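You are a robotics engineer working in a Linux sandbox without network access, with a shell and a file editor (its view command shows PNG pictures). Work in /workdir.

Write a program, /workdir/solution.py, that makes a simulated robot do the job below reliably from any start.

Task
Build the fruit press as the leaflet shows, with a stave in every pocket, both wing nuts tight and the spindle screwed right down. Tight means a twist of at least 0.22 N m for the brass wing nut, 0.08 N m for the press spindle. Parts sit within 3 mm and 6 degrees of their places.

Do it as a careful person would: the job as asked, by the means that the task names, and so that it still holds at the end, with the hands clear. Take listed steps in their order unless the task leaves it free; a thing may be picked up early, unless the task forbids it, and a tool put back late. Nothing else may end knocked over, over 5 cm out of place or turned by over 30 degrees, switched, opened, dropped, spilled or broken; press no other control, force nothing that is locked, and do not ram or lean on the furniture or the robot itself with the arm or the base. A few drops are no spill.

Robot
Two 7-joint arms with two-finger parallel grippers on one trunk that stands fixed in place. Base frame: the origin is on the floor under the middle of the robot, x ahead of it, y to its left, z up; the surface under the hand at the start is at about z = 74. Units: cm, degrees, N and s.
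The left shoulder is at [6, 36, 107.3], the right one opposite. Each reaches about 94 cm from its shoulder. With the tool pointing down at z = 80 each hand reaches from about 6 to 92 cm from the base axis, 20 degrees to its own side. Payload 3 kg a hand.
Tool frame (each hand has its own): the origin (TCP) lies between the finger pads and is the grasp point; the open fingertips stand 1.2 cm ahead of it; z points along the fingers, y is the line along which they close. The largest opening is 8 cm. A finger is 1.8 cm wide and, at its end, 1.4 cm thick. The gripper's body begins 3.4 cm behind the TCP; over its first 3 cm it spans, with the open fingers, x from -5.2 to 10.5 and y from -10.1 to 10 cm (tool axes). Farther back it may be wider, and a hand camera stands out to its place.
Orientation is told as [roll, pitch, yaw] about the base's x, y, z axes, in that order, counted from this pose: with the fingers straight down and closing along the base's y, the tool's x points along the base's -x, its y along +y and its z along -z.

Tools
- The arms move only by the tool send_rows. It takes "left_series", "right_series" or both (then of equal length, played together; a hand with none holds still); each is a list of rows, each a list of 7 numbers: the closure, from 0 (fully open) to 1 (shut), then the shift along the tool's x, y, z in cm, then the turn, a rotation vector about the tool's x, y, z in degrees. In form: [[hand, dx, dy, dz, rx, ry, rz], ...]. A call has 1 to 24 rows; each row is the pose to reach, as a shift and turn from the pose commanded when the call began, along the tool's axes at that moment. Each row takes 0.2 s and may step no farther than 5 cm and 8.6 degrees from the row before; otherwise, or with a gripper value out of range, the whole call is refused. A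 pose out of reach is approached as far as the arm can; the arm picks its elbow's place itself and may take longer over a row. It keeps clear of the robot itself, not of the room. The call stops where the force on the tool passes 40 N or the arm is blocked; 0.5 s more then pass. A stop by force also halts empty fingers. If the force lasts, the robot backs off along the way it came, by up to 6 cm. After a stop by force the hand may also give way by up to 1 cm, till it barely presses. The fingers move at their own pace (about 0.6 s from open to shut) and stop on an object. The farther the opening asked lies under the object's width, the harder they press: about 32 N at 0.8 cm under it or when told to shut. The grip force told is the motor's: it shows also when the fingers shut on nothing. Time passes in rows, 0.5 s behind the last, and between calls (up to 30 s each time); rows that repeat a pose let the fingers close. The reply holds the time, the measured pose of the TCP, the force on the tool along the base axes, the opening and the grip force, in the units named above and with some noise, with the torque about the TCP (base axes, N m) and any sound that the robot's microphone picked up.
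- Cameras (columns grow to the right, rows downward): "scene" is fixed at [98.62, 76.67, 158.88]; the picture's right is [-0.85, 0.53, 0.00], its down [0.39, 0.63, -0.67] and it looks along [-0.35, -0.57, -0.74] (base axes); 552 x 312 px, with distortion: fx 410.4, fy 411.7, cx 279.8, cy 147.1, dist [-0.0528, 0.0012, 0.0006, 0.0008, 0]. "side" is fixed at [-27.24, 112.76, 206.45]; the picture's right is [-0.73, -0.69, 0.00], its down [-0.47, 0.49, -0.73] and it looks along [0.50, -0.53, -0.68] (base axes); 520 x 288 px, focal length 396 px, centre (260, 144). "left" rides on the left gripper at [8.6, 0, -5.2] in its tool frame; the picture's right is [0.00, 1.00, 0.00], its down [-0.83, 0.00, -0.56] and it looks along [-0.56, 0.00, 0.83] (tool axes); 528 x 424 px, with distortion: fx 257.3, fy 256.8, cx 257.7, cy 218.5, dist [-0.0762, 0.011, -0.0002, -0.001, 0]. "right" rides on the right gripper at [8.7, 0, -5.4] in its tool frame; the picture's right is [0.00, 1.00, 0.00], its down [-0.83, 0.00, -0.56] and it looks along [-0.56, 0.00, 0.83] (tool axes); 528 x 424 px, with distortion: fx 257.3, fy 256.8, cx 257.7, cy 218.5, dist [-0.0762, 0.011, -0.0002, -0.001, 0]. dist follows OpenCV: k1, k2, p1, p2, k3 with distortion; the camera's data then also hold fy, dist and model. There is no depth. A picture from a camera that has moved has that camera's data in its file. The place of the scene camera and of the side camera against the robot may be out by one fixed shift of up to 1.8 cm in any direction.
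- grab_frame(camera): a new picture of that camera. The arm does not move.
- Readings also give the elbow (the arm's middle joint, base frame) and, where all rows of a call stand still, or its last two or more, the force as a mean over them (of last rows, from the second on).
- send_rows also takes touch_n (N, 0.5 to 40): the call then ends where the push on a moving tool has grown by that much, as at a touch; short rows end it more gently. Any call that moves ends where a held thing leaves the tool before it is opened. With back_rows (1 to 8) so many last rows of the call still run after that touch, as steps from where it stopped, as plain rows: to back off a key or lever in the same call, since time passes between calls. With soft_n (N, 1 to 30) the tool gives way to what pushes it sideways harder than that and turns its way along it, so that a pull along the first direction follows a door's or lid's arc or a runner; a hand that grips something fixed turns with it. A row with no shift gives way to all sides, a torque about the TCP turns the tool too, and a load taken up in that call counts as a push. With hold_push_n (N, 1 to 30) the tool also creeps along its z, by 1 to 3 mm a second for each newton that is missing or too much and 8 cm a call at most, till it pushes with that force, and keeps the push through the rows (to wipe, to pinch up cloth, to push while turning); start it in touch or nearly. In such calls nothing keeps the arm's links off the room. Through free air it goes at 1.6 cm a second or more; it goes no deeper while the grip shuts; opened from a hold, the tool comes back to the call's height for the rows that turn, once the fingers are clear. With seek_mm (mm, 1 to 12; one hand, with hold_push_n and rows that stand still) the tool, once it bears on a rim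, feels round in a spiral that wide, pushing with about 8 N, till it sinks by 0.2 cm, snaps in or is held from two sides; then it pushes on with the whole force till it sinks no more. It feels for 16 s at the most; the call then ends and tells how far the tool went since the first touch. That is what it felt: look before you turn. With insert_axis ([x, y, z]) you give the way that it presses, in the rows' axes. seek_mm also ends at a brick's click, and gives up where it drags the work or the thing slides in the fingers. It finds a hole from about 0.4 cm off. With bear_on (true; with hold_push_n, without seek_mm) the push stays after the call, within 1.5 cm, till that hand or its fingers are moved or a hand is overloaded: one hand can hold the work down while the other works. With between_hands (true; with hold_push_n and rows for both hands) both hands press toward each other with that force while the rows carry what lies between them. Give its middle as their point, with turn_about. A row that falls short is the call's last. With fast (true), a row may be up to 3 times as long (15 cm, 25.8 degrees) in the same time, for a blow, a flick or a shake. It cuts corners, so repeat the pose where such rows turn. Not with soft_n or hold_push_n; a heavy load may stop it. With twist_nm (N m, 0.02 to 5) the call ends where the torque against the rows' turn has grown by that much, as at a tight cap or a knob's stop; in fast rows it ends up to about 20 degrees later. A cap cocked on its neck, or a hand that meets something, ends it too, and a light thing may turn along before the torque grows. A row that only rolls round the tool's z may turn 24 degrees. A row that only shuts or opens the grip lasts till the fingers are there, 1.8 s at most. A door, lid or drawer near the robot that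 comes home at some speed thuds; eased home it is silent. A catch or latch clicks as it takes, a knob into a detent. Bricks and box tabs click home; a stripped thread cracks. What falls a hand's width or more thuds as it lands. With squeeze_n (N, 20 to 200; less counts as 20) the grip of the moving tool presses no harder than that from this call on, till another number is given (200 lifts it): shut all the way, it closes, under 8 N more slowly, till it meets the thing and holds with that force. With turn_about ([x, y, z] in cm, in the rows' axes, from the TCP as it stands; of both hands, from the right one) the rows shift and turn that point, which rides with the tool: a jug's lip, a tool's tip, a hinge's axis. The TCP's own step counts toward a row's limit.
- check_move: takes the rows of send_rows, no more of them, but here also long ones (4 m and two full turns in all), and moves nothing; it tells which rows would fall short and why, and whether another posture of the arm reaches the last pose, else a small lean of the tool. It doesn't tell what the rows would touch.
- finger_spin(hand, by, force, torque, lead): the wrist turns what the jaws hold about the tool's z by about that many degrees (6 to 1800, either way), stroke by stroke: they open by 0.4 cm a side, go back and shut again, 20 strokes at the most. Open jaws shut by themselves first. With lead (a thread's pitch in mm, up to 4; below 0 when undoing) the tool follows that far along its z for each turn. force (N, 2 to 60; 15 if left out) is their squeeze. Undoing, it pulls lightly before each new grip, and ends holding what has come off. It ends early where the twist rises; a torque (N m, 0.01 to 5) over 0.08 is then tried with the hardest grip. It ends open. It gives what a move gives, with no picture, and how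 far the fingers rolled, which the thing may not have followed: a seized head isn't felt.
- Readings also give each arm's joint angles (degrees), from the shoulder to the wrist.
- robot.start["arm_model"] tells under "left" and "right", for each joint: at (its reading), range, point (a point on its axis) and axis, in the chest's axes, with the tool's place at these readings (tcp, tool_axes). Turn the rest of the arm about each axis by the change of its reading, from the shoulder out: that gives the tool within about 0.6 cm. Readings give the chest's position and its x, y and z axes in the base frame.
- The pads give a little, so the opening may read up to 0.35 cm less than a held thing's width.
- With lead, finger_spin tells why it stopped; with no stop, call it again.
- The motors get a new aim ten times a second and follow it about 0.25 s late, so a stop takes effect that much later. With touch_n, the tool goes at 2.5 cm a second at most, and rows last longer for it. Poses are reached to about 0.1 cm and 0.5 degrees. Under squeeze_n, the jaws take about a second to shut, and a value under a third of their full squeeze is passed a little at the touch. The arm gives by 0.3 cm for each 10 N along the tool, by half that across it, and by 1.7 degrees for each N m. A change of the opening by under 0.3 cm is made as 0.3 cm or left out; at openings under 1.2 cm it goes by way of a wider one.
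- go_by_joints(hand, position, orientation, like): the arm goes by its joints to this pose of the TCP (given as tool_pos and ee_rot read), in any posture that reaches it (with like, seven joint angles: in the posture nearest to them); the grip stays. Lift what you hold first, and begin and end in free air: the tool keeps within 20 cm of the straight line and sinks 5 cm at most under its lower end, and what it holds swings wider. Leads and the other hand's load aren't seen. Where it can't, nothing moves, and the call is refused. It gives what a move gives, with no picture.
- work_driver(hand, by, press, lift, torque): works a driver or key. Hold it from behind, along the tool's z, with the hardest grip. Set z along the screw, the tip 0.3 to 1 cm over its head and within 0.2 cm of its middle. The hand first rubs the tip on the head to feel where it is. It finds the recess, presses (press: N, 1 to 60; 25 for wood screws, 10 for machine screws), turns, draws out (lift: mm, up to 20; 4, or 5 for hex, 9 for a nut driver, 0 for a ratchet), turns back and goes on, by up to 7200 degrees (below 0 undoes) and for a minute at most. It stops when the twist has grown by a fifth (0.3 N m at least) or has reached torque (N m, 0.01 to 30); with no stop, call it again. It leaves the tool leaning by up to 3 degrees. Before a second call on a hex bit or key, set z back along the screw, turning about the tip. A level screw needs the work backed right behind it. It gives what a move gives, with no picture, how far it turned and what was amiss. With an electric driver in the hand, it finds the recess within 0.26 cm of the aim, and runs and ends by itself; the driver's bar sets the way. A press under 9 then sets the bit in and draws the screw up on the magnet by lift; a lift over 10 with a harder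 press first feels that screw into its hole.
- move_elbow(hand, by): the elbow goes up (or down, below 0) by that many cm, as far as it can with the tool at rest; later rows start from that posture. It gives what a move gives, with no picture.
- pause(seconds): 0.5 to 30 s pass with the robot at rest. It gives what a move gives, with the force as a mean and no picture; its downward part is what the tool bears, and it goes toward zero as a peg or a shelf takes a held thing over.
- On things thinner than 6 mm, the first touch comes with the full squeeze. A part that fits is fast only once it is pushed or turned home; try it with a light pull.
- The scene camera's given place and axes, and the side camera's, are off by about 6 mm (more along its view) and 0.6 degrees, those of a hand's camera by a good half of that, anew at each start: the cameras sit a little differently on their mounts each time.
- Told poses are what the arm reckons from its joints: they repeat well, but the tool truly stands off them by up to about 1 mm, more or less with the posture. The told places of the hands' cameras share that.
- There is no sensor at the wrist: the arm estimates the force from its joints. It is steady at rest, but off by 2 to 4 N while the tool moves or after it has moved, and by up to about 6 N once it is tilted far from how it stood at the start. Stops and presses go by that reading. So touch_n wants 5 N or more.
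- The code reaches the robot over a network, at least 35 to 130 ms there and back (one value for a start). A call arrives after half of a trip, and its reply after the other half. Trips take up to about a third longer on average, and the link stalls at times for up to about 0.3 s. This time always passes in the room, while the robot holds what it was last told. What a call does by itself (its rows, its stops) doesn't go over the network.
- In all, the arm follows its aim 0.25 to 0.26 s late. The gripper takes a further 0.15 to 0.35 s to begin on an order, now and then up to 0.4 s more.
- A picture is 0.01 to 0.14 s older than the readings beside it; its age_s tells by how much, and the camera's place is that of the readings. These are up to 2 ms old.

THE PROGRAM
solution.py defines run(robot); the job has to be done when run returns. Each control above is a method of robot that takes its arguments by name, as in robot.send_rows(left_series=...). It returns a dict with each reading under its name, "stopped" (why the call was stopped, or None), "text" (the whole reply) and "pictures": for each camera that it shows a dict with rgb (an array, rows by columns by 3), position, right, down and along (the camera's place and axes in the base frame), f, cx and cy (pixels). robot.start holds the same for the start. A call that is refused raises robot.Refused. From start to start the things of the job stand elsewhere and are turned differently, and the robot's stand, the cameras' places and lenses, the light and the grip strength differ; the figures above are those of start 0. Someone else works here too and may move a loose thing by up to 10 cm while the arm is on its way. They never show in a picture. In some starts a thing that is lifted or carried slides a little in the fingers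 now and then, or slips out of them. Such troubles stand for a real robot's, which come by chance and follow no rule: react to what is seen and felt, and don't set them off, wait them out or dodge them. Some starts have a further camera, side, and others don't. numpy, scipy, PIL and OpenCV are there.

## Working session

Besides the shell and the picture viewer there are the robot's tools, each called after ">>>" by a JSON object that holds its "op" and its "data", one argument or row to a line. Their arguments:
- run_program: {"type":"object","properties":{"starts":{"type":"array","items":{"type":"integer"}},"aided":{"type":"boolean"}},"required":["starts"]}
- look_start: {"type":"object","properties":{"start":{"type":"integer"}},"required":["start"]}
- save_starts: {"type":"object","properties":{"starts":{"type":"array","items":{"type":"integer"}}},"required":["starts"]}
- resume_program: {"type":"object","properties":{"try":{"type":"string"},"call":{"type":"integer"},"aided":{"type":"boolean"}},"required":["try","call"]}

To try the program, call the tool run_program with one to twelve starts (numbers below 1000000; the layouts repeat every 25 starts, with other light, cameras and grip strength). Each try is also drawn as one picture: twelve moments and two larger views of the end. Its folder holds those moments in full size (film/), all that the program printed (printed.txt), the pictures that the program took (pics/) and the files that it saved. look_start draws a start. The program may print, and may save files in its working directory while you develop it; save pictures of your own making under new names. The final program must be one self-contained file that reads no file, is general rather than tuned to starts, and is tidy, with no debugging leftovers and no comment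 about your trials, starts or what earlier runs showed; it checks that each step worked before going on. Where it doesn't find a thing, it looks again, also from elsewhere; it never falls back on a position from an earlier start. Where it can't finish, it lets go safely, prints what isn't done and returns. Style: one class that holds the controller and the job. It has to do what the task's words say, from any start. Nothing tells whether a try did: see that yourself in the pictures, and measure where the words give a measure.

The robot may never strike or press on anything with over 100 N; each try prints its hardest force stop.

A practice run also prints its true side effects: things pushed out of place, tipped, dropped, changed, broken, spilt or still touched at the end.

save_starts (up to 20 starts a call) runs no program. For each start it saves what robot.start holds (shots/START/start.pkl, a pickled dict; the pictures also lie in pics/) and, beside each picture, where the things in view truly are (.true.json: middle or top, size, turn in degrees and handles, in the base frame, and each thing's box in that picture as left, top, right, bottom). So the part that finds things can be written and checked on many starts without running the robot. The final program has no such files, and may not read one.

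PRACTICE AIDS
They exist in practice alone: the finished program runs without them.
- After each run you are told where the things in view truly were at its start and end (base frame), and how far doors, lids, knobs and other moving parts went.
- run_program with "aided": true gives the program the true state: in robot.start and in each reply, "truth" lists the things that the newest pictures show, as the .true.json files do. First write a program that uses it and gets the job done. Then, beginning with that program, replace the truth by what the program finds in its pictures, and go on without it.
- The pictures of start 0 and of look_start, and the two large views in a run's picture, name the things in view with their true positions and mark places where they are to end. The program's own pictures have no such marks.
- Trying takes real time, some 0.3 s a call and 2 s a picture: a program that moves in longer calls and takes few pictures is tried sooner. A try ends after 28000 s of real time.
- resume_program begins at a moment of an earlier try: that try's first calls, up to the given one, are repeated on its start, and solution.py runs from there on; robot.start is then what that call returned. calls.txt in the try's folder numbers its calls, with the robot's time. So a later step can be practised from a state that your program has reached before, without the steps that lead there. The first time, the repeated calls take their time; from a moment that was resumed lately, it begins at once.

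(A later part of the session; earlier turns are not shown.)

>>> {"op": "run_program", "data": {
  "starts": [104,105,106,107,108,109,110,111,112,113,114,115],
  "aided": true
}}

```text
start 104: the program ran to its end; ended at 1392 s after 801 calls; force stops 0; side effects: none; picture: runs/058_start104/film.png
truly, at the start (base frame, cm): press pan middle [71.3, 1.3, 81.7], turned -97.0 degrees; drain plate middle [75.0, 23.9, 75.3], turned -19.0 degrees; beech stave middle [53.3, 41.1, 79.0], turned -88.0 degrees; beech stave middle [53.5, 35.8, 79.0], turned -88.0 degrees; beech stave middle [53.7, 30.4, 79.0], turned -88.0 degrees; beech stave middle [53.9, 25.0, 79.0], turned -88.0 degrees; beech stave middle [58.3, 41.3, 79.0], turned -88.0 degrees; beech stave middle [58.5, 35.9, 79.0], turned -88.0 degrees; beech stave middle [58.7, 30.5, 79.0], turned -88.0 degrees; beech stave middle [58.9, 25.1, 79.0], turned -88.0 degrees; beech stave middle [63.3, 41.5, 79.0], turned -88.0 degrees; beech stave middle [63.5, 36.1, 79.0], turned -88.0 degrees; beech stave middle [63.7, 30.7, 79.0], turned -88.0 degrees; beech stave middle [63.9, 25.3, 79.0], turned -88.0 degrees; red hoop middle [73.1, -25.3, 74.8], turned 90.0 degrees; pressure plate middle [79.0, 44.4, 76.7], turned 33.0 degrees
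truly, at the end (base frame, cm): press pan middle [63.7, 2.9, 81.7], turned -69.0 degrees; drain plate middle [64.8, 3.3, 78.3], turned -58.0 degrees; beech stave middle [65.4, -1.9, 81.5], turned 6.0 degrees; beech stave middle [62.7, -1.5, 81.5], turned -24.0 degrees; beech stave middle [60.5, 0.2, 81.5], turned -54.0 degrees; beech stave middle [59.5, 2.8, 81.5], turned -84.0 degrees; beech stave middle [60.0, 5.5, 81.5], turned -114.0 degrees; beech stave middle [64.2, 8.6, 81.5], turned 7.0 degrees; beech stave middle [66.9, 8.2, 81.5], turned -24.0 degrees; beech stave middle [70.0, 4.0, 81.5], turned -84.0 degrees; beech stave middle [69.6, 1.2, 81.5], turned -114.0 degrees; beech stave middle [67.9, -0.8, 81.5], turned -144.0 degrees; red hoop middle [64.7, 3.3, 85.4], turned -69.0 degrees; pressure plate middle [64.8, 3.3, 82.3], turned -36.0 degrees; press crossbar middle [64.8, 3.4, 88.4], turned -69.0 degrees; brass wing nut middle [68.8, -6.9, 89.6], turned 97.0 degrees
RECHECK first nut failed RuntimeError('the first nut does not lie as it did')
RECHECK second nut failed RuntimeError('the second nut does not lie as it did')
RECHECK spindle [np.float64(0.24), np.float64(0.42), np.float64(0.38)] z-home 0.15 seen 0.05
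The press is built.

start 105: the program ran to its end; ended at 1403 s after 817 calls; force stops 0; side effects: none; picture: runs/058_start105/film.png
truly, at the start (base frame, cm): press pan middle [50.7, 12.6, 81.7], turned -170.0 degrees; drain plate middle [68.1, 31.5, 75.3], turned 149.0 degrees; beech stave middle [41.9, 43.2, 79.0], turned -70.0 degrees; beech stave middle [43.8, 38.1, 79.0], turned -70.0 degrees; beech stave middle [45.6, 33.0, 79.0], turned -70.0 degrees; beech stave middle [47.4, 27.9, 79.0], turned -70.0 degrees; beech stave middle [46.7, 44.8, 79.0], turned -70.0 degrees; beech stave middle [48.5, 39.8, 79.0], turned -70.0 degrees; beech stave middle [50.3, 34.7, 79.0], turned -70.0 degrees; beech stave middle [52.1, 29.6, 79.0], turned -70.0 degrees; beech stave middle [51.4, 46.5, 79.0], turned -70.0 degrees; beech stave middle [53.2, 41.5, 79.0], turned -70.0 degrees; beech stave middle [55.0, 36.4, 79.0], turned -70.0 degrees; beech stave middle [56.8, 31.3, 79.0], turned -70.0 degrees; red hoop middle [63.1, -14.5, 74.8], turned 92.0 degrees; pressure plate middle [70.5, 45.3, 76.7], turned 161.0 degrees
truly, at the end (base frame, cm): press pan middle [50.7, 12.6, 81.7], turned -170.0 degrees; beech stave middle [45.6, 11.9, 81.5], turned -95.0 degrees; beech stave middle [46.6, 14.4, 81.5], turned -125.0 degrees; beech stave middle [48.6, 16.2, 81.5], turned -155.0 degrees; beech stave middle [51.3, 16.6, 81.5], turned -5.0 degrees; beech stave middle [53.9, 15.7, 81.5], turned -35.0 degrees; beech stave middle [55.6, 13.6, 81.5], turned -65.0 degrees; beech stave middle [56.1, 11.0, 81.5], turned -95.0 degrees; beech stave middle [55.1, 8.4, 81.5], turned -125.0 degrees; beech stave middle [53.1, 6.7, 81.5], turned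 -155.0 degrees; beech stave middle [50.4, 6.2, 81.5], turned -5.0 degrees; beech stave middle [47.9, 7.1, 81.5], turned -35.0 degrees; beech stave middle [46.1, 9.2, 81.5], turned -65.0 degrees; red hoop middle [50.8, 11.5, 85.4], turned -169.0 degrees; pressure plate middle [50.8, 11.4, 82.3], turned 155.0 degrees; press crossbar middle [50.8, 11.4, 88.4], turned 10.0 degrees
RECHECK first nut failed RuntimeError('the first nut is not where it was seen')
RECHECK second nut failed RuntimeError('the second nut is not where it was seen')
RECHECK spindle [np.float64(0.06), np.float64(0.36), np.float64(0.36)] z-home 0.12 seen 0.06
Trouble: the drain slipped out of the fingers.
The press is built.

start 106: the program ran to its end; ended at 1572 s after 870 calls; force stops 0; side effects: none; picture: runs/058_start106/film.png
truly, at the start (base frame, cm): press pan middle [73.1, 3.0, 81.7], turned -173.0 degrees; drain plate middle [92.8, 23.5, 75.3], turned 108.0 degrees; beech stave middle [60.6, 43.3, 79.0], turned -99.0 degrees; beech stave middle [59.7, 38.0, 79.0], turned -99.0 degrees; beech stave middle [58.9, 32.6, 79.0], turned -99.0 degrees; beech stave middle [58.1, 27.3, 79.0], turned -99.0 degrees; beech stave middle [65.5, 42.6, 79.0], turned -99.0 degrees; beech stave middle [64.7, 37.2, 79.0], turned -99.0 degrees; beech stave middle [63.9, 31.9, 79.0], turned -99.0 degrees; beech stave middle [63.1, 26.5, 79.0], turned -99.0 degrees; beech stave middle [70.4, 41.8, 79.0], turned -99.0 degrees; beech stave middle [69.6, 36.5, 79.0], turned -99.0 degrees; beech stave middle [68.8, 31.1, 79.0], turned -99.0 degrees; beech stave middle [68.0, 25.8, 79.0], turned -99.0 degrees; red hoop middle [88.0, -27.2, 74.8], turned 41.0 degrees; pressure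 plate middle [89.3, 48.9, 76.7], turned -32.0 degrees
truly, at the end (base frame, cm): press pan middle [65.9, 6.5, 81.7], turned 138.0 degrees; drain plate middle [65.1, 5.6, 78.3], turned -130.0 degrees; beech stave middle [62.2, 10.1, 81.5], turned -147.0 degrees; beech stave middle [64.8, 10.9, 81.5], turned 3.0 degrees; beech stave middle [67.5, 10.3, 81.5], turned -27.0 degrees; beech stave middle [69.5, 8.5, 81.5], turned -57.0 degrees; beech stave middle [70.3, 5.9, 81.5], turned -87.0 degrees; beech stave middle [69.8, 3.3, 81.5], turned -117.0 degrees; beech stave middle [68.0, 1.3, 81.5], turned -147.0 degrees; beech stave middle [65.4, 0.4, 81.5], turned 3.0 degrees; beech stave middle [62.7, 1.0, 81.5], turned -28.0 degrees; beech stave middle [60.7, 2.8, 81.5], turned -57.0 degrees; beech stave middle [59.8, 5.4, 81.5], turned -87.0 degrees; beech stave middle [60.5, 8.0, 81.5], turned -117.0 degrees; red hoop middle [65.1, 5.7, 85.4], turned 138.0 degrees; pressure plate middle [65.2, 5.6, 82.3], turned -82.0 degrees
RECHECK first nut failed RuntimeError('the first nut does not lie as it did')
RECHECK second nut failed RuntimeError('the second nut does not lie as it did')
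RECHECK spindle failed RuntimeError('the spindle does not lie as it did')
Trouble: the drain slipped out of the fingers.
Trouble: the plate slipped out of the fingers.
The press is built.

start 107: the program ran to its end; ended at 1460 s after 817 calls; force stops 0; side effects: none; picture: runs/058_start107/film.png
truly, at the start (base frame, cm): press pan middle [66.7, 11.0, 81.7], turned -3.0 degrees; drain plate middle [81.3, 40.0, 75.3], turned 168.0 degrees; beech stave middle [57.5, 52.8, 79.0], turned -108.0 degrees; beech stave middle [55.8, 47.7, 79.0], turned -108.0 degrees; beech stave middle [54.1, 42.6, 79.0], turned -108.0 degrees; beech stave middle [52.4, 37.5, 79.0], turned -108.0 degrees; beech stave middle [62.2, 51.3, 79.0], turned -108.0 degrees; beech stave middle [60.6, 46.1, 79.0], turned -108.0 degrees; beech stave middle [58.9, 41.0, 79.0], turned -108.0 degrees; beech stave middle [57.2, 35.9, 79.0], turned -108.0 degrees; beech stave middle [67.0, 49.7, 79.0], turned -108.0 degrees; beech stave middle [65.3, 44.6, 79.0], turned -108.0 degrees; beech stave middle [63.6, 39.4, 79.0], turned -108.0 degrees; beech stave middle [61.9, 34.3, 79.0], turned -108.0 degrees; red hoop middle [81.0, -9.1, 74.8], turned -80.0 degrees; pressure plate middle [73.1, 63.6, 76.7], turned -73.0 degrees
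truly, at the end (base frame, cm): press pan middle [61.5, 9.5, 81.7], turned -38.0 degrees; drain plate middle [62.3, 10.5, 78.3], turned 130.0 degrees; beech stave middle [65.4, 6.2, 81.5], turned -143.0 degrees; beech stave middle [62.9, 5.3, 81.5], turned 7.0 degrees; beech stave middle [60.2, 5.7, 81.5], turned -24.0 degrees; beech stave middle [58.1, 7.4, 81.5], turned -53.0 degrees; beech stave middle [57.1, 9.9, 81.5], turned -83.0 degrees; beech stave middle [57.5, 12.5, 81.5], turned -113.0 degrees; beech stave middle [59.1, 14.7, 81.5], turned -143.0 degrees; beech stave middle [61.7, 15.6, 81.5], turned 6.0 degrees; beech stave middle [64.3, 15.2, 81.5], turned -23.0 degrees; beech stave middle [66.4, 13.6, 81.5], turned -54.0 degrees; beech stave middle [67.5, 11.1, 81.5], turned -83.0 degrees; beech stave middle [67.0, 8.4, 81.5], turned -113.0 degrees; red hoop middle [62.4, 10.5, 85.5], turned -38.0 degrees; pressure plate middle [62.2, 10.4, 82.3], turned -125.0 degrees
RECHECK first nut failed RuntimeError('the first nut does not lie as it did')
RECHECK second nut failed RuntimeError('the second nut does not lie as it did')
RECHECK spindle [np.float64(0.32), np.float64(0.33), np.float64(0.62)] z-home 0.18 seen 0.05
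Trouble: the spindle does not lie as it did.
The press is built.

start 108: the program ran to its end; ended at 1501 s after 874 calls; force stops 1, the hardest at 40 N; side effects: none; picture: runs/058_start108/film.png
truly, at the start (base frame, cm): press pan middle [79.1, 12.6, 81.7], turned -6.0 degrees; drain plate middle [76.2, 31.7, 75.3], turned -3.0 degrees; beech stave middle [57.4, 44.4, 79.0], turned -87.0 degrees; beech stave middle [57.7, 39.0, 79.0], turned -87.0 degrees; beech stave middle [58.0, 33.6, 79.0], turned -87.0 degrees; beech stave middle [58.2, 28.2, 79.0], turned -87.0 degrees; beech stave middle [62.4, 44.7, 79.0], turned -87.0 degrees; beech stave middle [62.7, 39.3, 79.0], turned -87.0 degrees; beech stave middle [62.9, 33.9, 79.0], turned -87.0 degrees; beech stave middle [63.2, 28.5, 79.0], turned -87.0 degrees; beech stave middle [67.4, 44.9, 79.0], turned -87.0 degrees; beech stave middle [67.7, 39.5, 79.0], turned -87.0 degrees; beech stave middle [67.9, 34.1, 79.0], turned -87.0 degrees; beech stave middle [68.2, 28.7, 79.0], turned -87.0 degrees; red hoop middle [79.8, -18.8, 74.8], turned -90.0 degrees; pressure plate middle [80.5, 44.4, 76.7], turned 5.0 degrees
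truly, at the end (base frame, cm): press pan middle [64.0, 9.7, 81.7], turned -45.0 degrees; drain plate middle [64.8, 10.6, 78.3], turned 86.0 degrees; beech stave middle [67.5, 6.1, 81.5], turned -150.0 degrees; beech stave middle [64.9, 5.4, 81.5], turned 0.0 degrees; beech stave middle [62.2, 6.1, 81.5], turned -30.0 degrees; beech stave middle [60.4, 7.9, 81.5], turned -60.0 degrees; beech stave middle [59.6, 10.6, 81.5], turned -90.0 degrees; beech stave middle [60.3, 13.2, 81.5], turned -120.0 degrees; beech stave middle [62.2, 15.1, 81.5], turned -150.0 degrees; beech stave middle [64.8, 15.9, 81.5], turned 0.0 degrees; beech stave middle [67.5, 15.2, 81.5], turned -30.0 degrees; beech stave middle [69.4, 13.2, 81.5], turned -60.0 degrees; beech stave middle [70.1, 10.6, 81.5], turned -90.0 degrees; beech stave middle [69.4, 8.0, 81.5], turned -120.0 degrees; red hoop middle [64.8, 10.6, 85.4], turned -45.0 degrees; pressure plate middle [64.9, 10.9, 82.3], turned -39.0 degrees
RECHECK first nut failed RuntimeError('the first nut does not lie as it did')
RECHECK second nut failed RuntimeError('the second nut does not lie as it did')
RECHECK spindle [np.float64(0.07), np.float64(0.24), np.float64(0.2)] z-home 0.09 seen 0.08
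Trouble: the first nut is not where it was seen.
The press is built.

start 109: the program ran to its end; ended at 1397 s after 813 calls; force stops 0; side effects: none; picture: runs/058_start109/film.png
truly, at the start (base frame, cm): press pan middle [61.9, -0.5, 81.7], turned -33.0 degrees; drain plate middle [78.7, 22.9, 75.3], turned -98.0 degrees; beech stave middle [51.0, 41.9, 79.0], turned -91.0 degrees; beech stave middle [50.9, 36.5, 79.0], turned -91.0 degrees; beech stave middle [50.8, 31.1, 79.0], turned -91.0 degrees; beech stave middle [50.7, 25.7, 79.0], turned -91.0 degrees; beech stave middle [56.0, 41.9, 79.0], turned -91.0 degrees; beech stave middle [55.9, 36.5, 79.0], turned -91.0 degrees; beech stave middle [55.8, 31.1, 79.0], turned -91.0 degrees; beech stave middle [55.7, 25.7, 79.0], turned -91.0 degrees; beech stave middle [61.0, 41.8, 79.0], turned -91.0 degrees; beech stave middle [60.9, 36.4, 79.0], turned -91.0 degrees; beech stave middle [60.8, 31.0, 79.0], turned -91.0 degrees; beech stave middle [60.7, 25.6, 79.0], turned -91.0 degrees; red hoop middle [76.5, -27.6, 74.8], turned -127.0 degrees; pressure plate middle [80.2, 39.4, 76.7], turned 139.0 degrees
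truly, at the end (base frame, cm): press pan middle [61.9, -0.5, 81.7], turned -33.0 degrees; drain plate middle [62.5, 0.5, 78.3], turned -101.0 degrees; beech stave middle [66.1, -3.4, 81.5], turned -138.0 degrees; beech stave middle [63.6, -4.6, 81.5], turned 12.0 degrees; beech stave middle [60.9, -4.5, 81.5], turned -18.0 degrees; beech stave middle [58.7, -3.1, 81.5], turned -48.0 degrees; beech stave middle [57.4, -0.6, 81.5], turned -78.0 degrees; beech stave middle [57.6, 2.1, 81.5], turned -108.0 degrees; beech stave middle [59.0, 4.4, 81.5], turned -138.0 degrees; beech stave middle [61.4, 5.6, 81.5], turned -168.0 degrees; beech stave middle [64.1, 5.5, 81.5], turned -18.0 degrees; beech stave middle [66.4, 4.0, 81.5], turned -47.0 degrees; beech stave middle [67.7, 1.5, 81.5], turned -78.0 degrees; beech stave middle [67.5, -1.2, 81.5], turned -108.0 degrees; red hoop middle [62.5, 0.5, 85.4], turned 147.0 degrees; pressure plate middle [62.6, 0.5, 82.3], turned 107.0 degrees
RECHECK first nut failed RuntimeError('the first nut does not lie as it did')
RECHECK second nut failed RuntimeError('the second nut does not lie as it did')
RECHECK spindle [np.float64(0.11), np.float64(0.24), np.float64(0.33)] z-home 0.23 seen 0.13
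The press is built.

start 110: the program ran to its end; ended at 1510 s after 842 calls; force stops 0; side effects: none; picture: runs/058_start110/film.png
truly, at the start (base frame, cm): press pan middle [80.3, 1.7, 81.7], turned -106.0 degrees; drain plate middle [83.2, 35.5, 75.3], turned -53.0 degrees; beech stave middle [59.6, 45.6, 79.0], turned -80.0 degrees; beech stave middle [60.5, 40.3, 79.0], turned -80.0 degrees; beech stave middle [61.5, 35.0, 79.0], turned -80.0 degrees; beech stave middle [62.4, 29.7, 79.0], turned -80.0 degrees; beech stave middle [64.5, 46.5, 79.0], turned -80.0 degrees; beech stave middle [65.4, 41.2, 79.0], turned -80.0 degrees; beech stave middle [66.4, 35.9, 79.0], turned -80.0 degrees; beech stave middle [67.3, 30.6, 79.0], turned -80.0 degrees; beech stave middle [69.4, 47.4, 79.0], turned -80.0 degrees; beech stave middle [70.4, 42.1, 79.0], turned -80.0 degrees; beech stave middle [71.3, 36.7, 79.0], turned -80.0 degrees; beech stave middle [72.2, 31.4, 79.0], turned -80.0 degrees; red hoop middle [84.8, -23.9, 74.8], turned -89.0 degrees; pressure plate middle [88.6, 50.1, 76.7], turned 11.0 degrees
truly, at the end (base frame, cm): press pan middle [63.9, 3.1, 81.7], turned -58.0 degrees; beech stave middle [66.4, -1.2, 81.5], turned -163.0 degrees; beech stave middle [63.8, -1.2, 81.5], turned -13.0 degrees; beech stave middle [61.4, 0.0, 81.5], turned -43.0 degrees; beech stave middle [59.9, 2.3, 81.5], turned -72.0 degrees; beech stave middle [59.8, 4.9, 81.5], turned -103.0 degrees; beech stave middle [61.0, 7.3, 81.5], turned -133.0 degrees; beech stave middle [63.3, 8.8, 81.5], turned 18.0 degrees; beech stave middle [66.1, 8.9, 81.5], turned -13.0 degrees; beech stave middle [68.5, 7.6, 81.5], turned -43.0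 degrees; beech stave middle [69.9, 5.3, 81.5], turned -73.0 degrees; beech stave middle [70.0, 2.6, 81.5], turned -103.0 degrees; beech stave middle [68.7, 0.3, 81.5], turned -134.0 degrees; red hoop middle [64.9, 4.1, 85.5], turned -55.0 degrees; pressure plate middle [65.0, 3.9, 82.3], turned -60.0 degrees; press crossbar middle [65.0, 3.7, 88.4], turned -58.0 degrees
RECHECK first nut failed RuntimeError('the first nut does not lie as it did')
RECHECK second nut failed RuntimeError('the second nut does not lie as it did')
RECHECK spindle [np.float64(0.32), np.float64(0.27), np.float64(0.27)] z-home 0.12 seen 0.05
Trouble: the spindle is not where it was seen.
The press is built.

start 111: the program ran to its end; ended at 1576 s after 882 calls; force stops 0; side effects: none; picture: runs/058_start111/film.png
truly, at the start (base frame, cm): press pan middle [79.6, 11.2, 81.7], turned 3.0 degrees; drain plate middle [92.3, 35.0, 75.3], turned -69.0 degrees; beech stave middle [64.7, 44.2, 79.0], turned -82.0 degrees; beech stave middle [65.5, 38.9, 79.0], turned -82.0 degrees; beech stave middle [66.2, 33.5, 79.0], turned -82.0 degrees; beech stave middle [66.9, 28.1, 79.0], turned -82.0 degrees; beech stave middle [69.7, 44.9, 79.0], turned -82.0 degrees; beech stave middle [70.4, 39.5, 79.0], turned -82.0 degrees; beech stave middle [71.1, 34.2, 79.0], turned -82.0 degrees; beech stave middle [71.9, 28.8, 79.0], turned -82.0 degrees; beech stave middle [74.6, 45.5, 79.0], turned -82.0 degrees; beech stave middle [75.4, 40.2, 79.0], turned -82.0 degrees; beech stave middle [76.1, 34.8, 79.0], turned -82.0 degrees; beech stave middle [76.8, 29.5, 79.0], turned -82.0 degrees; red hoop middle [91.2, -16.2, 74.8], turned -120.0 degrees; pressure plate middle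 [91.5, 60.5, 76.7], turned 133.0 degrees
truly, at the end (base frame, cm): press pan middle [67.7, 6.7, 81.7], turned -59.0 degrees; drain plate middle [68.8, 7.3, 78.3], turned -99.0 degrees; beech stave middle [70.1, 2.3, 81.5], turned 16.0 degrees; beech stave middle [67.5, 2.3, 81.5], turned -14.0 degrees; beech stave middle [65.1, 3.6, 81.5], turned -44.0 degrees; beech stave middle [63.7, 5.9, 81.5], turned -74.0 degrees; beech stave middle [63.6, 8.6, 81.5], turned -104.0 degrees; beech stave middle [65.0, 11.0, 81.5], turned -134.0 degrees; beech stave middle [67.3, 12.3, 81.5], turned 16.0 degrees; beech stave middle [70.0, 12.4, 81.5], turned -14.0 degrees; beech stave middle [72.4, 11.1, 81.5], turned -44.0 degrees; beech stave middle [73.8, 8.8, 81.5], turned -74.0 degrees; beech stave middle [73.8, 6.0, 81.5], turned -104.0 degrees; beech stave middle [72.5, 3.6, 81.5], turned -134.0 degrees; red hoop middle [68.8, 7.4, 85.4], turned -59.0 degrees; pressure plate middle [68.9, 7.4, 82.3], turned 60.0 degrees
RECHECK first nut failed RuntimeError('the first nut does not lie as it did')
RECHECK second nut failed RuntimeError('the second nut does not lie as it did')
RECHECK spindle [np.float64(0.11), np.float64(0.32), np.float64(0.18)] z-home 0.04 seen 0.03
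Trouble: the drain slipped out of the fingers.
Trouble: the plate slipped out of the fingers.
The press is built.

start 112: the program ran to its end; ended at 1647 s after 966 calls; force stops 0; side effects: none; picture: runs/058_start112/film.png
truly, at the start (base frame, cm): press pan middle [72.3, 15.6, 81.7], turned 92.0 degrees; drain plate middle [89.1, 27.4, 75.3], turned 89.0 degrees; beech stave middle [60.2, 52.2, 79.0], turned -77.0 degrees; beech stave middle [61.4, 46.9, 79.0], turned -77.0 degrees; beech stave middle [62.6, 41.6, 79.0], turned -77.0 degrees; beech stave middle [63.8, 36.4, 79.0], turned -77.0 degrees; beech stave middle [65.1, 53.3, 79.0], turned -77.0 degrees; beech stave middle [66.3, 48.0, 79.0], turned -77.0 degrees; beech stave middle [67.5, 42.7, 79.0], turned -77.0 degrees; beech stave middle [68.7, 37.5, 79.0], turned -77.0 degrees; beech stave middle [70.0, 54.4, 79.0], turned -77.0 degrees; beech stave middle [71.2, 49.1, 79.0], turned -77.0 degrees; beech stave middle [72.4, 43.9, 79.0], turned -77.0 degrees; beech stave middle [73.6, 38.6, 79.0], turned -77.0 degrees; red hoop middle [80.6, -11.7, 74.8], turned 146.0 degrees; pressure plate middle [90.3, 49.9, 76.7], turned 36.0 degrees
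truly, at the end (base frame, cm): press pan middle [64.4, 9.5, 81.7], turned 117.0 degrees; drain plate middle [63.3, 9.0, 78.3], turned -154.0 degrees; beech stave middle [62.3, 14.1, 81.5], turned 12.0 degrees; beech stave middle [65.0, 13.9, 81.5], turned -18.0 degrees; beech stave middle [67.3, 12.5, 81.5], turned -48.0 degrees; beech stave middle [68.5, 10.1, 81.5], turned -78.0 degrees; beech stave middle [68.4, 7.4, 81.5], turned -108.0 degrees; beech stave middle [66.9, 5.1, 81.5], turned -138.0 degrees; beech stave middle [64.5, 3.8, 81.5], turned 12.0 degrees; beech stave middle [61.7, 4.0, 81.5], turned -18.0 degrees; beech stave middle [59.5, 5.4, 81.5], turned -48.0 degrees; beech stave middle [58.3, 7.9, 81.5], turned -78.0 degrees; beech stave middle [58.4, 10.6, 81.5], turned -108.0 degrees; beech stave middle [59.9, 12.9, 81.5], turned -138.0 degrees; red hoop middle [63.4, 9.0, 85.4], turned 117.0 degrees; pressure plate middle [63.4, 9.1, 82.3], turned -35.0 degrees
RECHECK first nut failed RuntimeError('the first nut does not lie as it did')
RECHECK second nut failed RuntimeError('the second nut does not lie as it did')
RECHECK spindle failed RuntimeError('the spindle does not lie as it did')
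Trouble: the fingers missed the plate.
Trouble: the plate slipped out of the fingers.
Trouble: the beam is not seen in the fingers.
Trouble: the beam has to be found first.
Trouble: the second nut slipped out of the fingers.
The press is built.

start 113: the program ran to its end; ended at 1486 s after 839 calls; force stops 1, the hardest at 40 N; side effects: none; picture: runs/058_start113/film.png
truly, at the start (base frame, cm): press pan middle [65.4, 3.1, 81.7], turned 67.0 degrees; drain plate middle [86.2, -6.1, 75.3], turned 101.0 degrees; beech stave middle [62.0, 43.8, 79.0], turned -80.0 degrees; beech stave middle [63.0, 38.5, 79.0], turned -80.0 degrees; beech stave middle [63.9, 33.1, 79.0], turned -80.0 degrees; beech stave middle [64.9, 27.8, 79.0], turned -80.0 degrees; beech stave middle [66.9, 44.7, 79.0], turned -80.0 degrees; beech stave middle [67.9, 39.3, 79.0], turned -80.0 degrees; beech stave middle [68.8, 34.0, 79.0], turned -80.0 degrees; beech stave middle [69.8, 28.7, 79.0], turned -80.0 degrees; beech stave middle [71.9, 45.5, 79.0], turned -80.0 degrees; beech stave middle [72.8, 40.2, 79.0], turned -80.0 degrees; beech stave middle [73.8, 34.9, 79.0], turned -80.0 degrees; beech stave middle [74.7, 29.6, 79.0], turned -80.0 degrees; red hoop middle [83.4, -25.4, 74.8], turned 57.0 degrees; pressure plate middle [94.1, 38.0, 76.7], turned -101.0 degrees
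truly, at the end (base frame, cm): press pan middle [59.7, 1.4, 81.7], turned 68.0 degrees; drain plate middle [58.6, 1.8, 78.3], turned 179.0 degrees; beech stave middle [61.7, 6.0, 81.5], turned -37.0 degrees; beech stave middle [63.4, 3.8, 81.5], turned -67.0 degrees; beech stave middle [63.8, 1.2, 81.5], turned -97.0 degrees; beech stave middle [62.7, -1.3, 81.5], turned -127.0 degrees; beech stave middle [60.5, -3.0, 81.5], turned -157.0 degrees; beech stave middle [57.9, -3.3, 81.5], turned -7.0 degrees; beech stave middle [55.4, -2.3, 81.5], turned -37.0 degrees; beech stave middle [53.7, -0.2, 81.5], turned -67.0 degrees; beech stave middle [53.4, 2.5, 81.5], turned -98.0 degrees; beech stave middle [54.4, 5.0, 81.5], turned -127.0 degrees; beech stave middle [56.6, 6.6, 81.5], turned -157.0 degrees; beech stave middle [59.2, 7.0, 81.5], turned -7.0 degrees; red hoop middle [58.6, 1.6, 85.5], turned 67.0 degrees; pressure plate middle [58.5, 1.9, 82.3], turned -124.0 degrees
RECHECK first nut failed RuntimeError('the first nut does not lie as it did')
RECHECK second nut failed RuntimeError('the second nut does not lie as it did')
RECHECK spindle failed RuntimeError('the spindle does not lie as it did')
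Trouble: the spindle does not lie as it did.
The press is built.

start 114: the program ran to its end; ended at 1692 s after 955 calls; force stops 1, the hardest at 42 N; side effects: none; picture: runs/058_start114/film.png
truly, at the start (base frame, cm): press pan middle [83.4, 5.1, 81.7], turned -100.0 degrees; drain plate middle [82.6, 31.9, 75.3], turned 42.0 degrees; beech stave middle [59.6, 44.8, 79.0], turned -96.0 degrees; beech stave middle [59.1, 39.5, 79.0], turned -96.0 degrees; beech stave middle [58.6, 34.1, 79.0], turned -96.0 degrees; beech stave middle [58.0, 28.7, 79.0], turned -96.0 degrees; beech stave middle [64.6, 44.3, 79.0], turned -96.0 degrees; beech stave middle [64.1, 39.0, 79.0], turned -96.0 degrees; beech stave middle [63.6, 33.6, 79.0], turned -96.0 degrees; beech stave middle [63.0, 28.2, 79.0], turned -96.0 degrees; beech stave middle [69.6, 43.9, 79.0], turned -96.0 degrees; beech stave middle [69.1, 38.5, 79.0], turned -96.0 degrees; beech stave middle [68.5, 33.1, 79.0], turned -96.0 degrees; beech stave middle [68.0, 27.7, 79.0], turned -96.0 degrees; red hoop middle [83.5, -19.2, 74.8], turned 80.0 degrees; pressure plate middle [90.0, 46.7, 76.7], turned -56.0 degrees
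truly, at the end (base frame, cm): press pan middle [63.6, 10.3, 81.7], turned -56.0 degrees; drain plate middle [64.6, 10.9, 78.3], turned -5.0 degrees; beech stave middle [66.3, 6.0, 81.5], turned -161.0 degrees; beech stave middle [63.6, 5.8, 81.5], turned -11.0 degrees; beech stave middle [61.1, 7.0, 81.5], turned -41.0 degrees; beech stave middle [59.6, 9.2, 81.5], turned -71.0 degrees; beech stave middle [59.4, 11.9, 81.5], turned -101.0 degrees; beech stave middle [60.6, 14.4, 81.5], turned -131.0 degrees; beech stave middle [62.8, 15.9, 81.5], turned 19.0 degrees; beech stave middle [65.5, 16.1, 81.5], turned -11.0 degrees; beech stave middle [68.0, 14.9, 81.5], turned -41.0 degrees; beech stave middle [69.5, 12.6, 81.5], turned -71.0 degrees; beech stave middle [69.7, 9.9, 81.5], turned -101.0 degrees; beech stave middle [68.5, 7.5, 81.5], turned -131.0 degrees; red hoop middle [64.6, 11.0, 85.4], turned 125.0 degrees; pressure plate middle [64.6, 10.9, 82.3], turned -112.0 degrees
RECHECK first nut failed RuntimeError('the first nut does not lie as it did')
RECHECK second nut failed RuntimeError('the second nut does not lie as it did')
RECHECK spindle failed RuntimeError('the spindle does not lie as it did')
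Trouble: there is no place for the pan that both hands reach.
Trouble: there is no place for the pan that both hands reach.
Trouble: there is no place for the pan that both hands reach.
Trouble: the spindle slipped out of the fingers.
Trouble: the second nut slipped out of the fingers.
The press is built.

start 115: the program ran to its end; ended at 1386 s after 797 calls; force stops 0; side effects: none; picture: runs/058_start115/film.png
truly, at the start (base frame, cm): press pan middle [67.3, 8.0, 81.7], turned -19.0 degrees; drain plate middle [81.1, 27.9, 75.3], turned 109.0 degrees; beech stave middle [55.2, 43.4, 79.0], turned -80.0 degrees; beech stave middle [56.2, 38.1, 79.0], turned -80.0 degrees; beech stave middle [57.1, 32.8, 79.0], turned -80.0 degrees; beech stave middle [58.1, 27.5, 79.0], turned -80.0 degrees; beech stave middle [60.1, 44.3, 79.0], turned -80.0 degrees; beech stave middle [61.1, 39.0, 79.0], turned -80.0 degrees; beech stave middle [62.1, 33.7, 79.0], turned -80.0 degrees; beech stave middle [63.0, 28.4, 79.0], turned -80.0 degrees; beech stave middle [65.1, 45.2, 79.0], turned -80.0 degrees; beech stave middle [66.0, 39.9, 79.0], turned -80.0 degrees; beech stave middle [67.0, 34.6, 79.0], turned -80.0 degrees; beech stave middle [67.9, 29.3, 79.0], turned -80.0 degrees; red hoop middle [82.6, -26.5, 74.8], turned 100.0 degrees; pressure plate middle [82.3, 43.4, 76.7], turned -51.0 degrees
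truly, at the end (base frame, cm): press pan middle [62.5, 7.1, 81.7], turned -46.0 degrees; drain plate middle [63.4, 8.0, 78.3], turned 77.0 degrees; beech stave middle [65.9, 3.4, 81.5], turned -151.0 degrees; beech stave middle [63.3, 2.7, 81.5], turned -1.0 degrees; beech stave middle [60.7, 3.4, 81.5], turned -31.0 degrees; beech stave middle [58.8, 5.4, 81.5], turned -61.0 degrees; beech stave middle [58.1, 8.0, 81.5], turned -91.0 degrees; beech stave middle [58.9, 10.6, 81.5], turned -121.0 degrees; beech stave middle [60.8, 12.5, 81.5], turned -151.0 degrees; beech stave middle [63.4, 13.2, 81.5], turned -1.0 degrees; beech stave middle [68.0, 10.5, 81.5], turned -61.0 degrees; beech stave middle [68.6, 7.8, 81.5], turned -91.0 degrees; beech stave middle [67.9, 5.2, 81.5], turned -121.0 degrees; red hoop middle [63.4, 7.9, 85.4], turned -46.0 degrees; pressure plate middle [63.3, 8.0, 82.3], turned -98.0 degrees; press crossbar middle [63.5, 7.9, 88.4], turned -46.0 degrees
RECHECK first nut failed RuntimeError('the first nut does not lie as it did')
RECHECK second nut failed RuntimeError('the second nut does not lie as it did')
RECHECK spindle [np.float64(0.23), np.float64(0.44), np.float64(0.34)] z-home -0.00 seen 0.01
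Trouble: the hoop is not where it was seen.
The press is built.
```

```bash
cd /workdir; for s in 104 106 107; do sed -n '/=== RECHECK/,$p' runs/058_start$s/log.txt | cut -c1-150 | head -16; grep -B3 "holds a twist" runs/058_start$s/log.txt | grep roll | cut -c1-100; done; cat tmp/w11.py; ls runs/058_start104 | grep -v '^v0[0-7]' | tr '\n' ' '
```

```text
=== RECHECK
     v92 fit share 0.44 moved [-0.08 -0.03  0.  ] [ 0.    0.   -0.67] 
     v92 fit share 0.44 moved [-0.08 -0.03  0.  ] [ 0.    0.   -0.66] 
     v92 fit share 0.95 moved [-0.07 -0.03  0.  ] [ 0.    0.   31.76] 
     v93 fit share 0.44 moved [-0.06 -0.07  0.  ] [0.   0.   1.68] 
     v93 fit share 0.44 moved [-0.06 -0.07  0.  ] [0.   0.   1.67] 
     v93 fit share 0.82 moved [-0.05 -0.06  0.  ] [ 0.    0.   32.66] 
     v94 fit share 0.53 moved [-0.12 -0.1   0.09] [ 0.    0.   -1.03] 
     v94 fit share 0.50 moved [-0.14 -0.1   0.11] [0.   0.   6.84] 
     v94 fit share 0.50 moved [-0.16 -0.12  0.15] [0.   0.   7.11] 
     v94 fit share 0.54 moved [-0.14 -0.11  0.13] [0.   0.   0.16] 
     v94 fit share 0.53 moved [-0.14 -0.11  0.12] [0.   0.   0.15] 
     v94 fit share 0.58 moved [-0.11 -0.07  0.07] [ 0.    0.   11.99] 
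     v94 fit share 0.58 moved [-0.11 -0.08  0.07] [ 0.    0.   -1.97] 
     v94 fit share 0.58 moved [-0.11 -0.07  0.07] [ 0.    0.   -1.99] 
     v94 fit share 0.59 moved [-0.11 -0.07  0.06] [ 0.    0.   -1.98] 
    roll 180 -> -62 c536 t894.4 r [60.71 13.63 90.18 24.9   0.2 ] F[-0.8, 1.0, 0.6] M[0.05, 0.0, 0.0
    roll 6 -> -67 c537 t895.6 r [60.71 13.63 90.2  20.2   0.2 ] F[0.7, 1.0, 1.5] M[0.0, -0.03, 0.39]
    roll 6 -> -5 c625 t1069.3 r [68.78 -6.86 90.22 65.3   0.28] F[-1.9, -0.6, 0.9] M[-0.13, -0.32, 0
    roll 180 -> -23 c762 t1324.7 r [64.82  3.4  91.99 55.5   0.  ] F[-2.3, 0.9, 2.1] M[-0.06, -0.41,
    roll 6 -> -28 c763 t1325.9 r [64.83  3.41 91.99 50.5   0.  ] F[0.6, -0.3, 2.1] M[0.04, -0.08, 0.
=== RECHECK
     v97 fit share 0.44 moved [-0.04 -0.03  0.  ] [0.   0.   1.11] 
     v97 fit share 0.45 moved [-0.05 -0.03  0.  ] [  0.     0.   -11.57] 
     v97 fit share 0.95 moved [-0.04 -0.04  0.  ] [ 0.    0.   33.88] 
     v98 fit share 0.44 moved [-0.17 -0.05  0.  ] [0.   0.   2.99] 
     v98 fit share 0.44 moved [-0.17 -0.05  0.  ] [0.   0.   2.93] 
     v98 fit share 0.97 moved [-0.15 -0.07  0.  ] [ 0.    0.   32.57] 
     v99 fit share 0.47 moved [-0.18 -0.11  0.02] [ 0.    0.   -1.76] 
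     v99 fit share 0.50 moved [-0.18 -0.1   0.03] [ 0.    0.   -5.16] 
     v99 fit share 0.50 moved [-0.18 -0.1   0.03] [ 0.    0.   -5.18] 
     v99 fit share 0.45 moved [-0.16 -0.1  -0.  ] [ 0.    0.   -1.18] 
     v99 fit share 0.47 moved [-0.17 -0.11  0.01] [0.   0.   2.36] 
     v99 fit share 0.47 moved [-0.17 -0.11  0.02] [0.   0.   6.44] 
     v99 fit share 0.50 moved [-0.19 -0.11  0.04] [ 0.    0.   -0.39] 
     v99 fit share 0.47 moved [-0.19 -0.11  0.03] [0.   0.   1.51] 
     v99 fit share 0.47 moved [-0.23 -0.11  0.08] [0.   0.   9.56] 
    roll 180 -> -13 c621 t1114.9 r [73.29 -1.75 90.35 58.6   0.28] F[2.3, -1.1, -1.2] M[0.08, 0.52, 
    roll 6 -> -18 c622 t1116.8 r [73.29 -1.75 90.36 53.7   0.32] F[3.2, -1.9, 0.6] M[0.27, 0.7, 0.44
    roll 180 -> -90 c738 t1332.9 r [57.02 13.06 90.28 -0.7   0.54] F[1.0, 0.2, 0.9] M[-0.09, 0.17, 0
    roll 6 -> -94 c739 t1334.1 r [56.99 13.06 90.29 -5.5   0.5 ] F[1.9, 0.1, 0.4] M[-0.11, -0.11, 0.
    roll 180 -> -70 c848 t1530.1 r [65.18  5.68 92.14 10.1   0.1 ] F[4.8, -0.4, -0.4] M[-0.24, 0.64,
    roll 6 -> -74 c849 t1531.3 r [65.2   5.69 92.14  6.2   0.1 ] F[3.2, -1.1, -0.8] M[-0.31, 0.47, 1
=== RECHECK
     v92 fit share 0.44 moved [-0.16 -0.13  0.  ] [ 0.    0.   -5.58] 
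     v92 fit share 0.42 moved [-0.16 -0.12  0.  ] [  0.     0.   -11.84] 
     v92 fit share 0.90 moved [-0.16 -0.18  0.  ] [ 0.    0.   35.25] 
     v93 fit share 0.42 moved [0.11 0.26 0.  ] [0.   0.   0.67] 
     v93 fit share 0.85 moved [0.13 0.25 0.  ] [ 0.    0.   33.15] 
     v93 fit share 0.87 moved [0.13 0.25 0.  ] [ 0.    0.   33.16] 
     v94 fit share 0.49 moved [-0.02  0.03  0.03] [0.   0.   0.45] 
     v94 fit share 0.63 moved [-0.05  0.07  0.1 ] [0.   0.   8.95] 
     v94 fit share 0.62 moved [-0.05  0.07  0.1 ] [0.   0.   8.77] 
     v94 fit share 0.51 moved [-0.04  0.04  0.06] [ 0.    0.   -0.96] 
     v94 fit share 0.56 moved [-0.05  0.06  0.08] [ 0.    0.   -4.34] 
     v94 fit share 0.62 moved [-0.05  0.07  0.1 ] [ 0.    0.   -5.23] 
     v94 fit share 0.51 moved [-0.04  0.05  0.05] [0.   0.   0.12] 
     v94 fit share 0.99 moved [ 0.07 -0.01 -0.13] [ 0.    0.   11.98] 
     v94 fit share 0.99 moved [ 0.07 -0.01 -0.13] [ 0.    0.   12.06] 
    roll 6 -> -13 c547 t955.2 r [53.62 17.28 90.24 80.6   0.42] F[0.3, 0.4, 0.1] M[0.08, 0.11, 0.64]
    roll 6 -> -89 c644 t1146.5 r [ 70.86   3.52  90.25 -12.2    0.  ] F[0.9, -0.4, 0.3] M[0.0, 0.0, 
    roll 6 -> 51 c781 t1404.0 l [ 62.36  10.41  92.   -18.8    0.3 ] F[-4.0, -0.9, 0.2] M[-0.13, -0.
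exec(open('/workdir/dev/off.py').read())
R=sys.argv[1]; ims=[]
for k in sys.argv[2:]:
    ims.append(loadv(R+f'/v{int(k):03d}*').rgb[::-1,::-1,::-1].astype(np.uint8).copy())
tile(ims,3,'tmp/a.png')
calls.txt film film.png log.txt pics printed.txt solution.py state_fastenfirstnut.pkl state_fastensecondnut.pkl state_fastenspindle.pkl state_fit_partbeam.pkl state_fit_partdrain.pkl state_fit_parthoop.pkl state_fit_partplate.pkl state_fit_partstave1.pkl state_fit_partstave10.pkl state_fit_partstave11.pkl state_fit_partstave12.pkl state_fit_partstave2.pkl state_fit_partstave3.pkl state_fit_partstave4.pkl state_fit_partstave5.pkl state_fit_partstave6.pkl state_fit_partstave7.pkl state_fit_partstave8.pkl state_fit_partstave9.pkl state_lay_out.pkl state_prepare_pan.pkl state_survey.pkl state_withdraw.pkl v080_right.pkl v081_right.pkl v082_right.pkl v083_right.pkl v084_right.pkl v085_right.pkl v086_left.pkl v087_right.pkl v088_right.pkl v089_right.pkl v090_right.pkl v091_right.pkl v092_left.pkl v093_right.pkl v094_right.pkl v095_left.pkl v096_left.pkl 
```

```bash
cd /workdir; for s in 108 113 114; do echo "#### $s"; grep -v "fit share" runs/058_start$s/log.txt | grep -n -B6 -A4 "force on the tool passed" | cut -c1-210; done; echo; grep -v "fit share" runs/058_start114/log.txt | sed -n '/===== prepare_pan/,/===== lay_out/p' | cut -c1-190
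```

```text
#### 108
163-    shown_at plate 0.80 colour 0.53
164-== STATE fit_partplate after call 455
165-The plate is in place.
166-===== fit_part ('beam',) c 455 t 747.2 v 79
167-  DRAG beam at [  91.38  -39.8    74.   -223.91    0.  ] right [ 85.61 -34.25  76.79  15.    15.  ] [-7.  0.  0.]
168-    grip 0.0
169:      !! 465 send_rows ['stopped in row 18 (right hand): the force on the tool passed its limit at 40 N (the readings are from after the stop); the commanded pose is now the measured one']
170-    lower left 0.70 err [ 0.01 -0.04] [-0.13 -0.24  0.05] c465 t772.2 r [ 85.62 -34.29  76.79  15.05  15.2 ] F[-0.7, 1.4, 1.0] M[0.16, 0.1, -0.15] gap 1.0 stop
171-    lower left -0.07 err [-0.   -0.02] [0.14 0.01 0.12] c484 t804.7 r [ 85.13 -39.44  75.63 -41.2    0.14] F[1.4, 2.2, 0.9] M[-0.11, 0.24, 0.09] gap 5.4
172-    grip 3.19
173-  took beam cost 1.9 at [  85.13  -39.42   74.   -221.32    0.  ] c487 t808.2 r [ 85.09 -39.42  78.64 -41.2    0.14] F[1.1, 0.9, -3.5] M[0.14, 0.09, -0.01] gap 3.19
#### 113
1-===== survey () c 0 t 0.0 v 0
2-== STATE survey after call 30
3-===== prepare_pan () c 30 t 62.9 v 9
4-    pan True [  63.87    3.4    74.   -113.08    0.  ]
5-    lower left -0.04 err [-0.02  0.01] [-0.11  0.28 -0.22] c39 t83.8 l [ 63.85   3.41  78.61 -68.3    0.3 ] F[-0.2, 1.9, 0.9] M[-0.39, -0.38, 0.29] gap 3.2
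6:      !! 40 send_rows ['stopped in row 1 (left hand): the force on the tool passed its limit at 40 N (the readings are from after the stop); the commanded pose is now the measured one']
7-    pan True [  58.35    1.43   74.   -112.26    0.  ]
8-    pan True [  58.53    1.83   74.   -112.27    0.  ]
9-    pan True [  58.51    1.86   74.   -112.17    0.  ]
10-== STATE prepare_pan after call 119
#### 114
14-    pan True [83.03  5.32 74.   79.43  0.  ]
15-Trouble: there is no place for the pan that both hands reach.
16-    pan True [83.27  5.35 74.   79.41  0.  ]
17-    lower left 0.02 err [-0.06  0.02] [0.09 0.18 0.09] c88 t181.4 l [77.8   7.96 78.57 64.5   0.2 ] F[-2.6, -0.6, 1.7] M[-0.12, -0.25, 0.28] gap 4.99
18-    grip 3.06
19-      !! 91 send_rows ['stopped in row 4 (left hand): the held thing left the tool; the commanded pose is now the measured one']
20:      !! 93 send_rows ['stopped in row 1 (left hand): the force on the tool passed its limit at 42 N (the readings are from after the stop); the commanded pose is now the measured one']
21-    pan True [83.24  5.21 74.   79.5   0.  ]
22-Trouble: there is no place for the pan that both hands reach.
23-    pan True [83.14  5.4  74.   79.53  0.  ]
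24-    lower left -0.01 err [-0.01 -0.03] [0.1  0.01 0.07] c112 t230.9 l [ 77.15   4.9   78.54 -85.4    0.1 ] F[-3.1, -0.3, 3.3] M[0.12, -0.36, 0.23] gap 4.99

===== prepare_pan () c 30 t 63.8 v 9
    pan True [84.66  4.71 74.   79.62  0.  ]
    lower left 0.08 err [ 0.13 -0.02] [0.   0.   0.08] c40 t82.9 l [79.37  7.27 78.63 64.7   0.  ] F[-1.7, 0.1, 3.1] M[-0.07, -0.16, 0.22] gap 4.99
    grip 3.06
      !! 43 send_rows ['stopped in row 4 (left hand): the held thing left the tool; the commanded pose is now the measured one']
    pan True [83.59  5.06 74.   79.43  0.  ]
Trouble: there is no place for the pan that both hands reach.
    pan True [83.82  5.06 74.   79.43  0.  ]
    lower left -0.10 err [-0.06 -0.01] [-0.14  0.18 -0.23] c64 t131.5 l [78.34  7.64 78.45 64.2   0.22] F[-2.3, -1.4, 3.0] M[0.09, -0.1, 0.32] gap 4.99
    grip 3.06
      !! 67 send_rows ['stopped in row 4 (left hand): the held thing left the tool; the commanded pose is now the measured one']
    pan True [83.03  5.32 74.   79.43  0.  ]
Trouble: there is no place for the pan that both hands reach.
    pan True [83.27  5.35 74.   79.41  0.  ]
    lower left 0.02 err [-0.06  0.02] [0.09 0.18 0.09] c88 t181.4 l [77.8   7.96 78.57 64.5   0.2 ] F[-2.6, -0.6, 1.7] M[-0.12, -0.25, 0.28] gap 4.99
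    grip 3.06
      !! 91 send_rows ['stopped in row 4 (left hand): the held thing left the tool; the commanded pose is now the measured one']
      !! 93 send_rows ['stopped in row 1 (left hand): the force on the tool passed its limit at 42 N (the readings are from after the stop); the commanded pose is now the measured one']
    pan True [83.24  5.21 74.   79.5   0.  ]
Trouble: there is no place for the pan that both hands reach.
    pan True [83.14  5.4  74.   79.53  0.  ]
    lower left -0.01 err [-0.01 -0.03] [0.1  0.01 0.07] c112 t230.9 l [ 77.15   4.9   78.54 -85.4    0.1 ] F[-3.1, -0.3, 3.3] M[0.12, -0.36, 0.23] gap 4.99
    grip 3.06
    pan True [78.07  4.99 74.   79.84  0.  ]
    pan True [78.18  5.09 74.   79.7   0.  ]
    lower left 0.02 err [0.06 0.03] [-0.22 -0.03 -0.16] c149 t307.5 r [ 63.31  -1.36  75.64 -18.9    0.22] F[-0.8, -1.3, -0.9] M[-0.02, -0.09, 0.1] gap 2.65
    grip 1.29
  took spindle cost 2.7 at [  63.78   -8.22   75.19 -198.74   90.  ] c152 t311.2 r [ 63.25  -1.41  78.59 -18.9    0.2 ] F[0.3, -1.2, -4.5] M[-0.02, 0.0, 0.05] gap 1.29
      !! 153 send_rows ['stopped in row 3 (right hand): the held thing left the tool; the commanded pose is now the measured one']
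Trouble: the spindle slipped out of the fingers.
    shown_at spindle 0.00 colour 0.02
    shown_at spindle 0.00 colour 0.01
    shown_at spindle 0.00 colour 0.00
    shown_at spindle 0.00 colour 0.01
    shown_at spindle 0.00 colour 0.00
    shown_at spindle 0.00 colour 0.01
    pan True [78.    5.1  74.   79.82  0.  ]
    lower left 0.03 err [-0.01 -0.03] [-0.14  0.02  0.06] c169 t347.4 l [ 77.99   5.07  78.68 -55.12  10.1 ] F[-1.9, -0.6, 0.0] M[-0.02, -0.2, 0.23] gap 3.17
    pan True [  64.48   10.77   74.   -235.5     0.  ]
    pan True [  64.58   10.98   74.   -235.72    0.  ]
    pan True [  64.6    10.94   74.   -235.79    0.  ]
== STATE prepare_pan after call 248
===== lay_out () c 248 t 496.2 v 57
```

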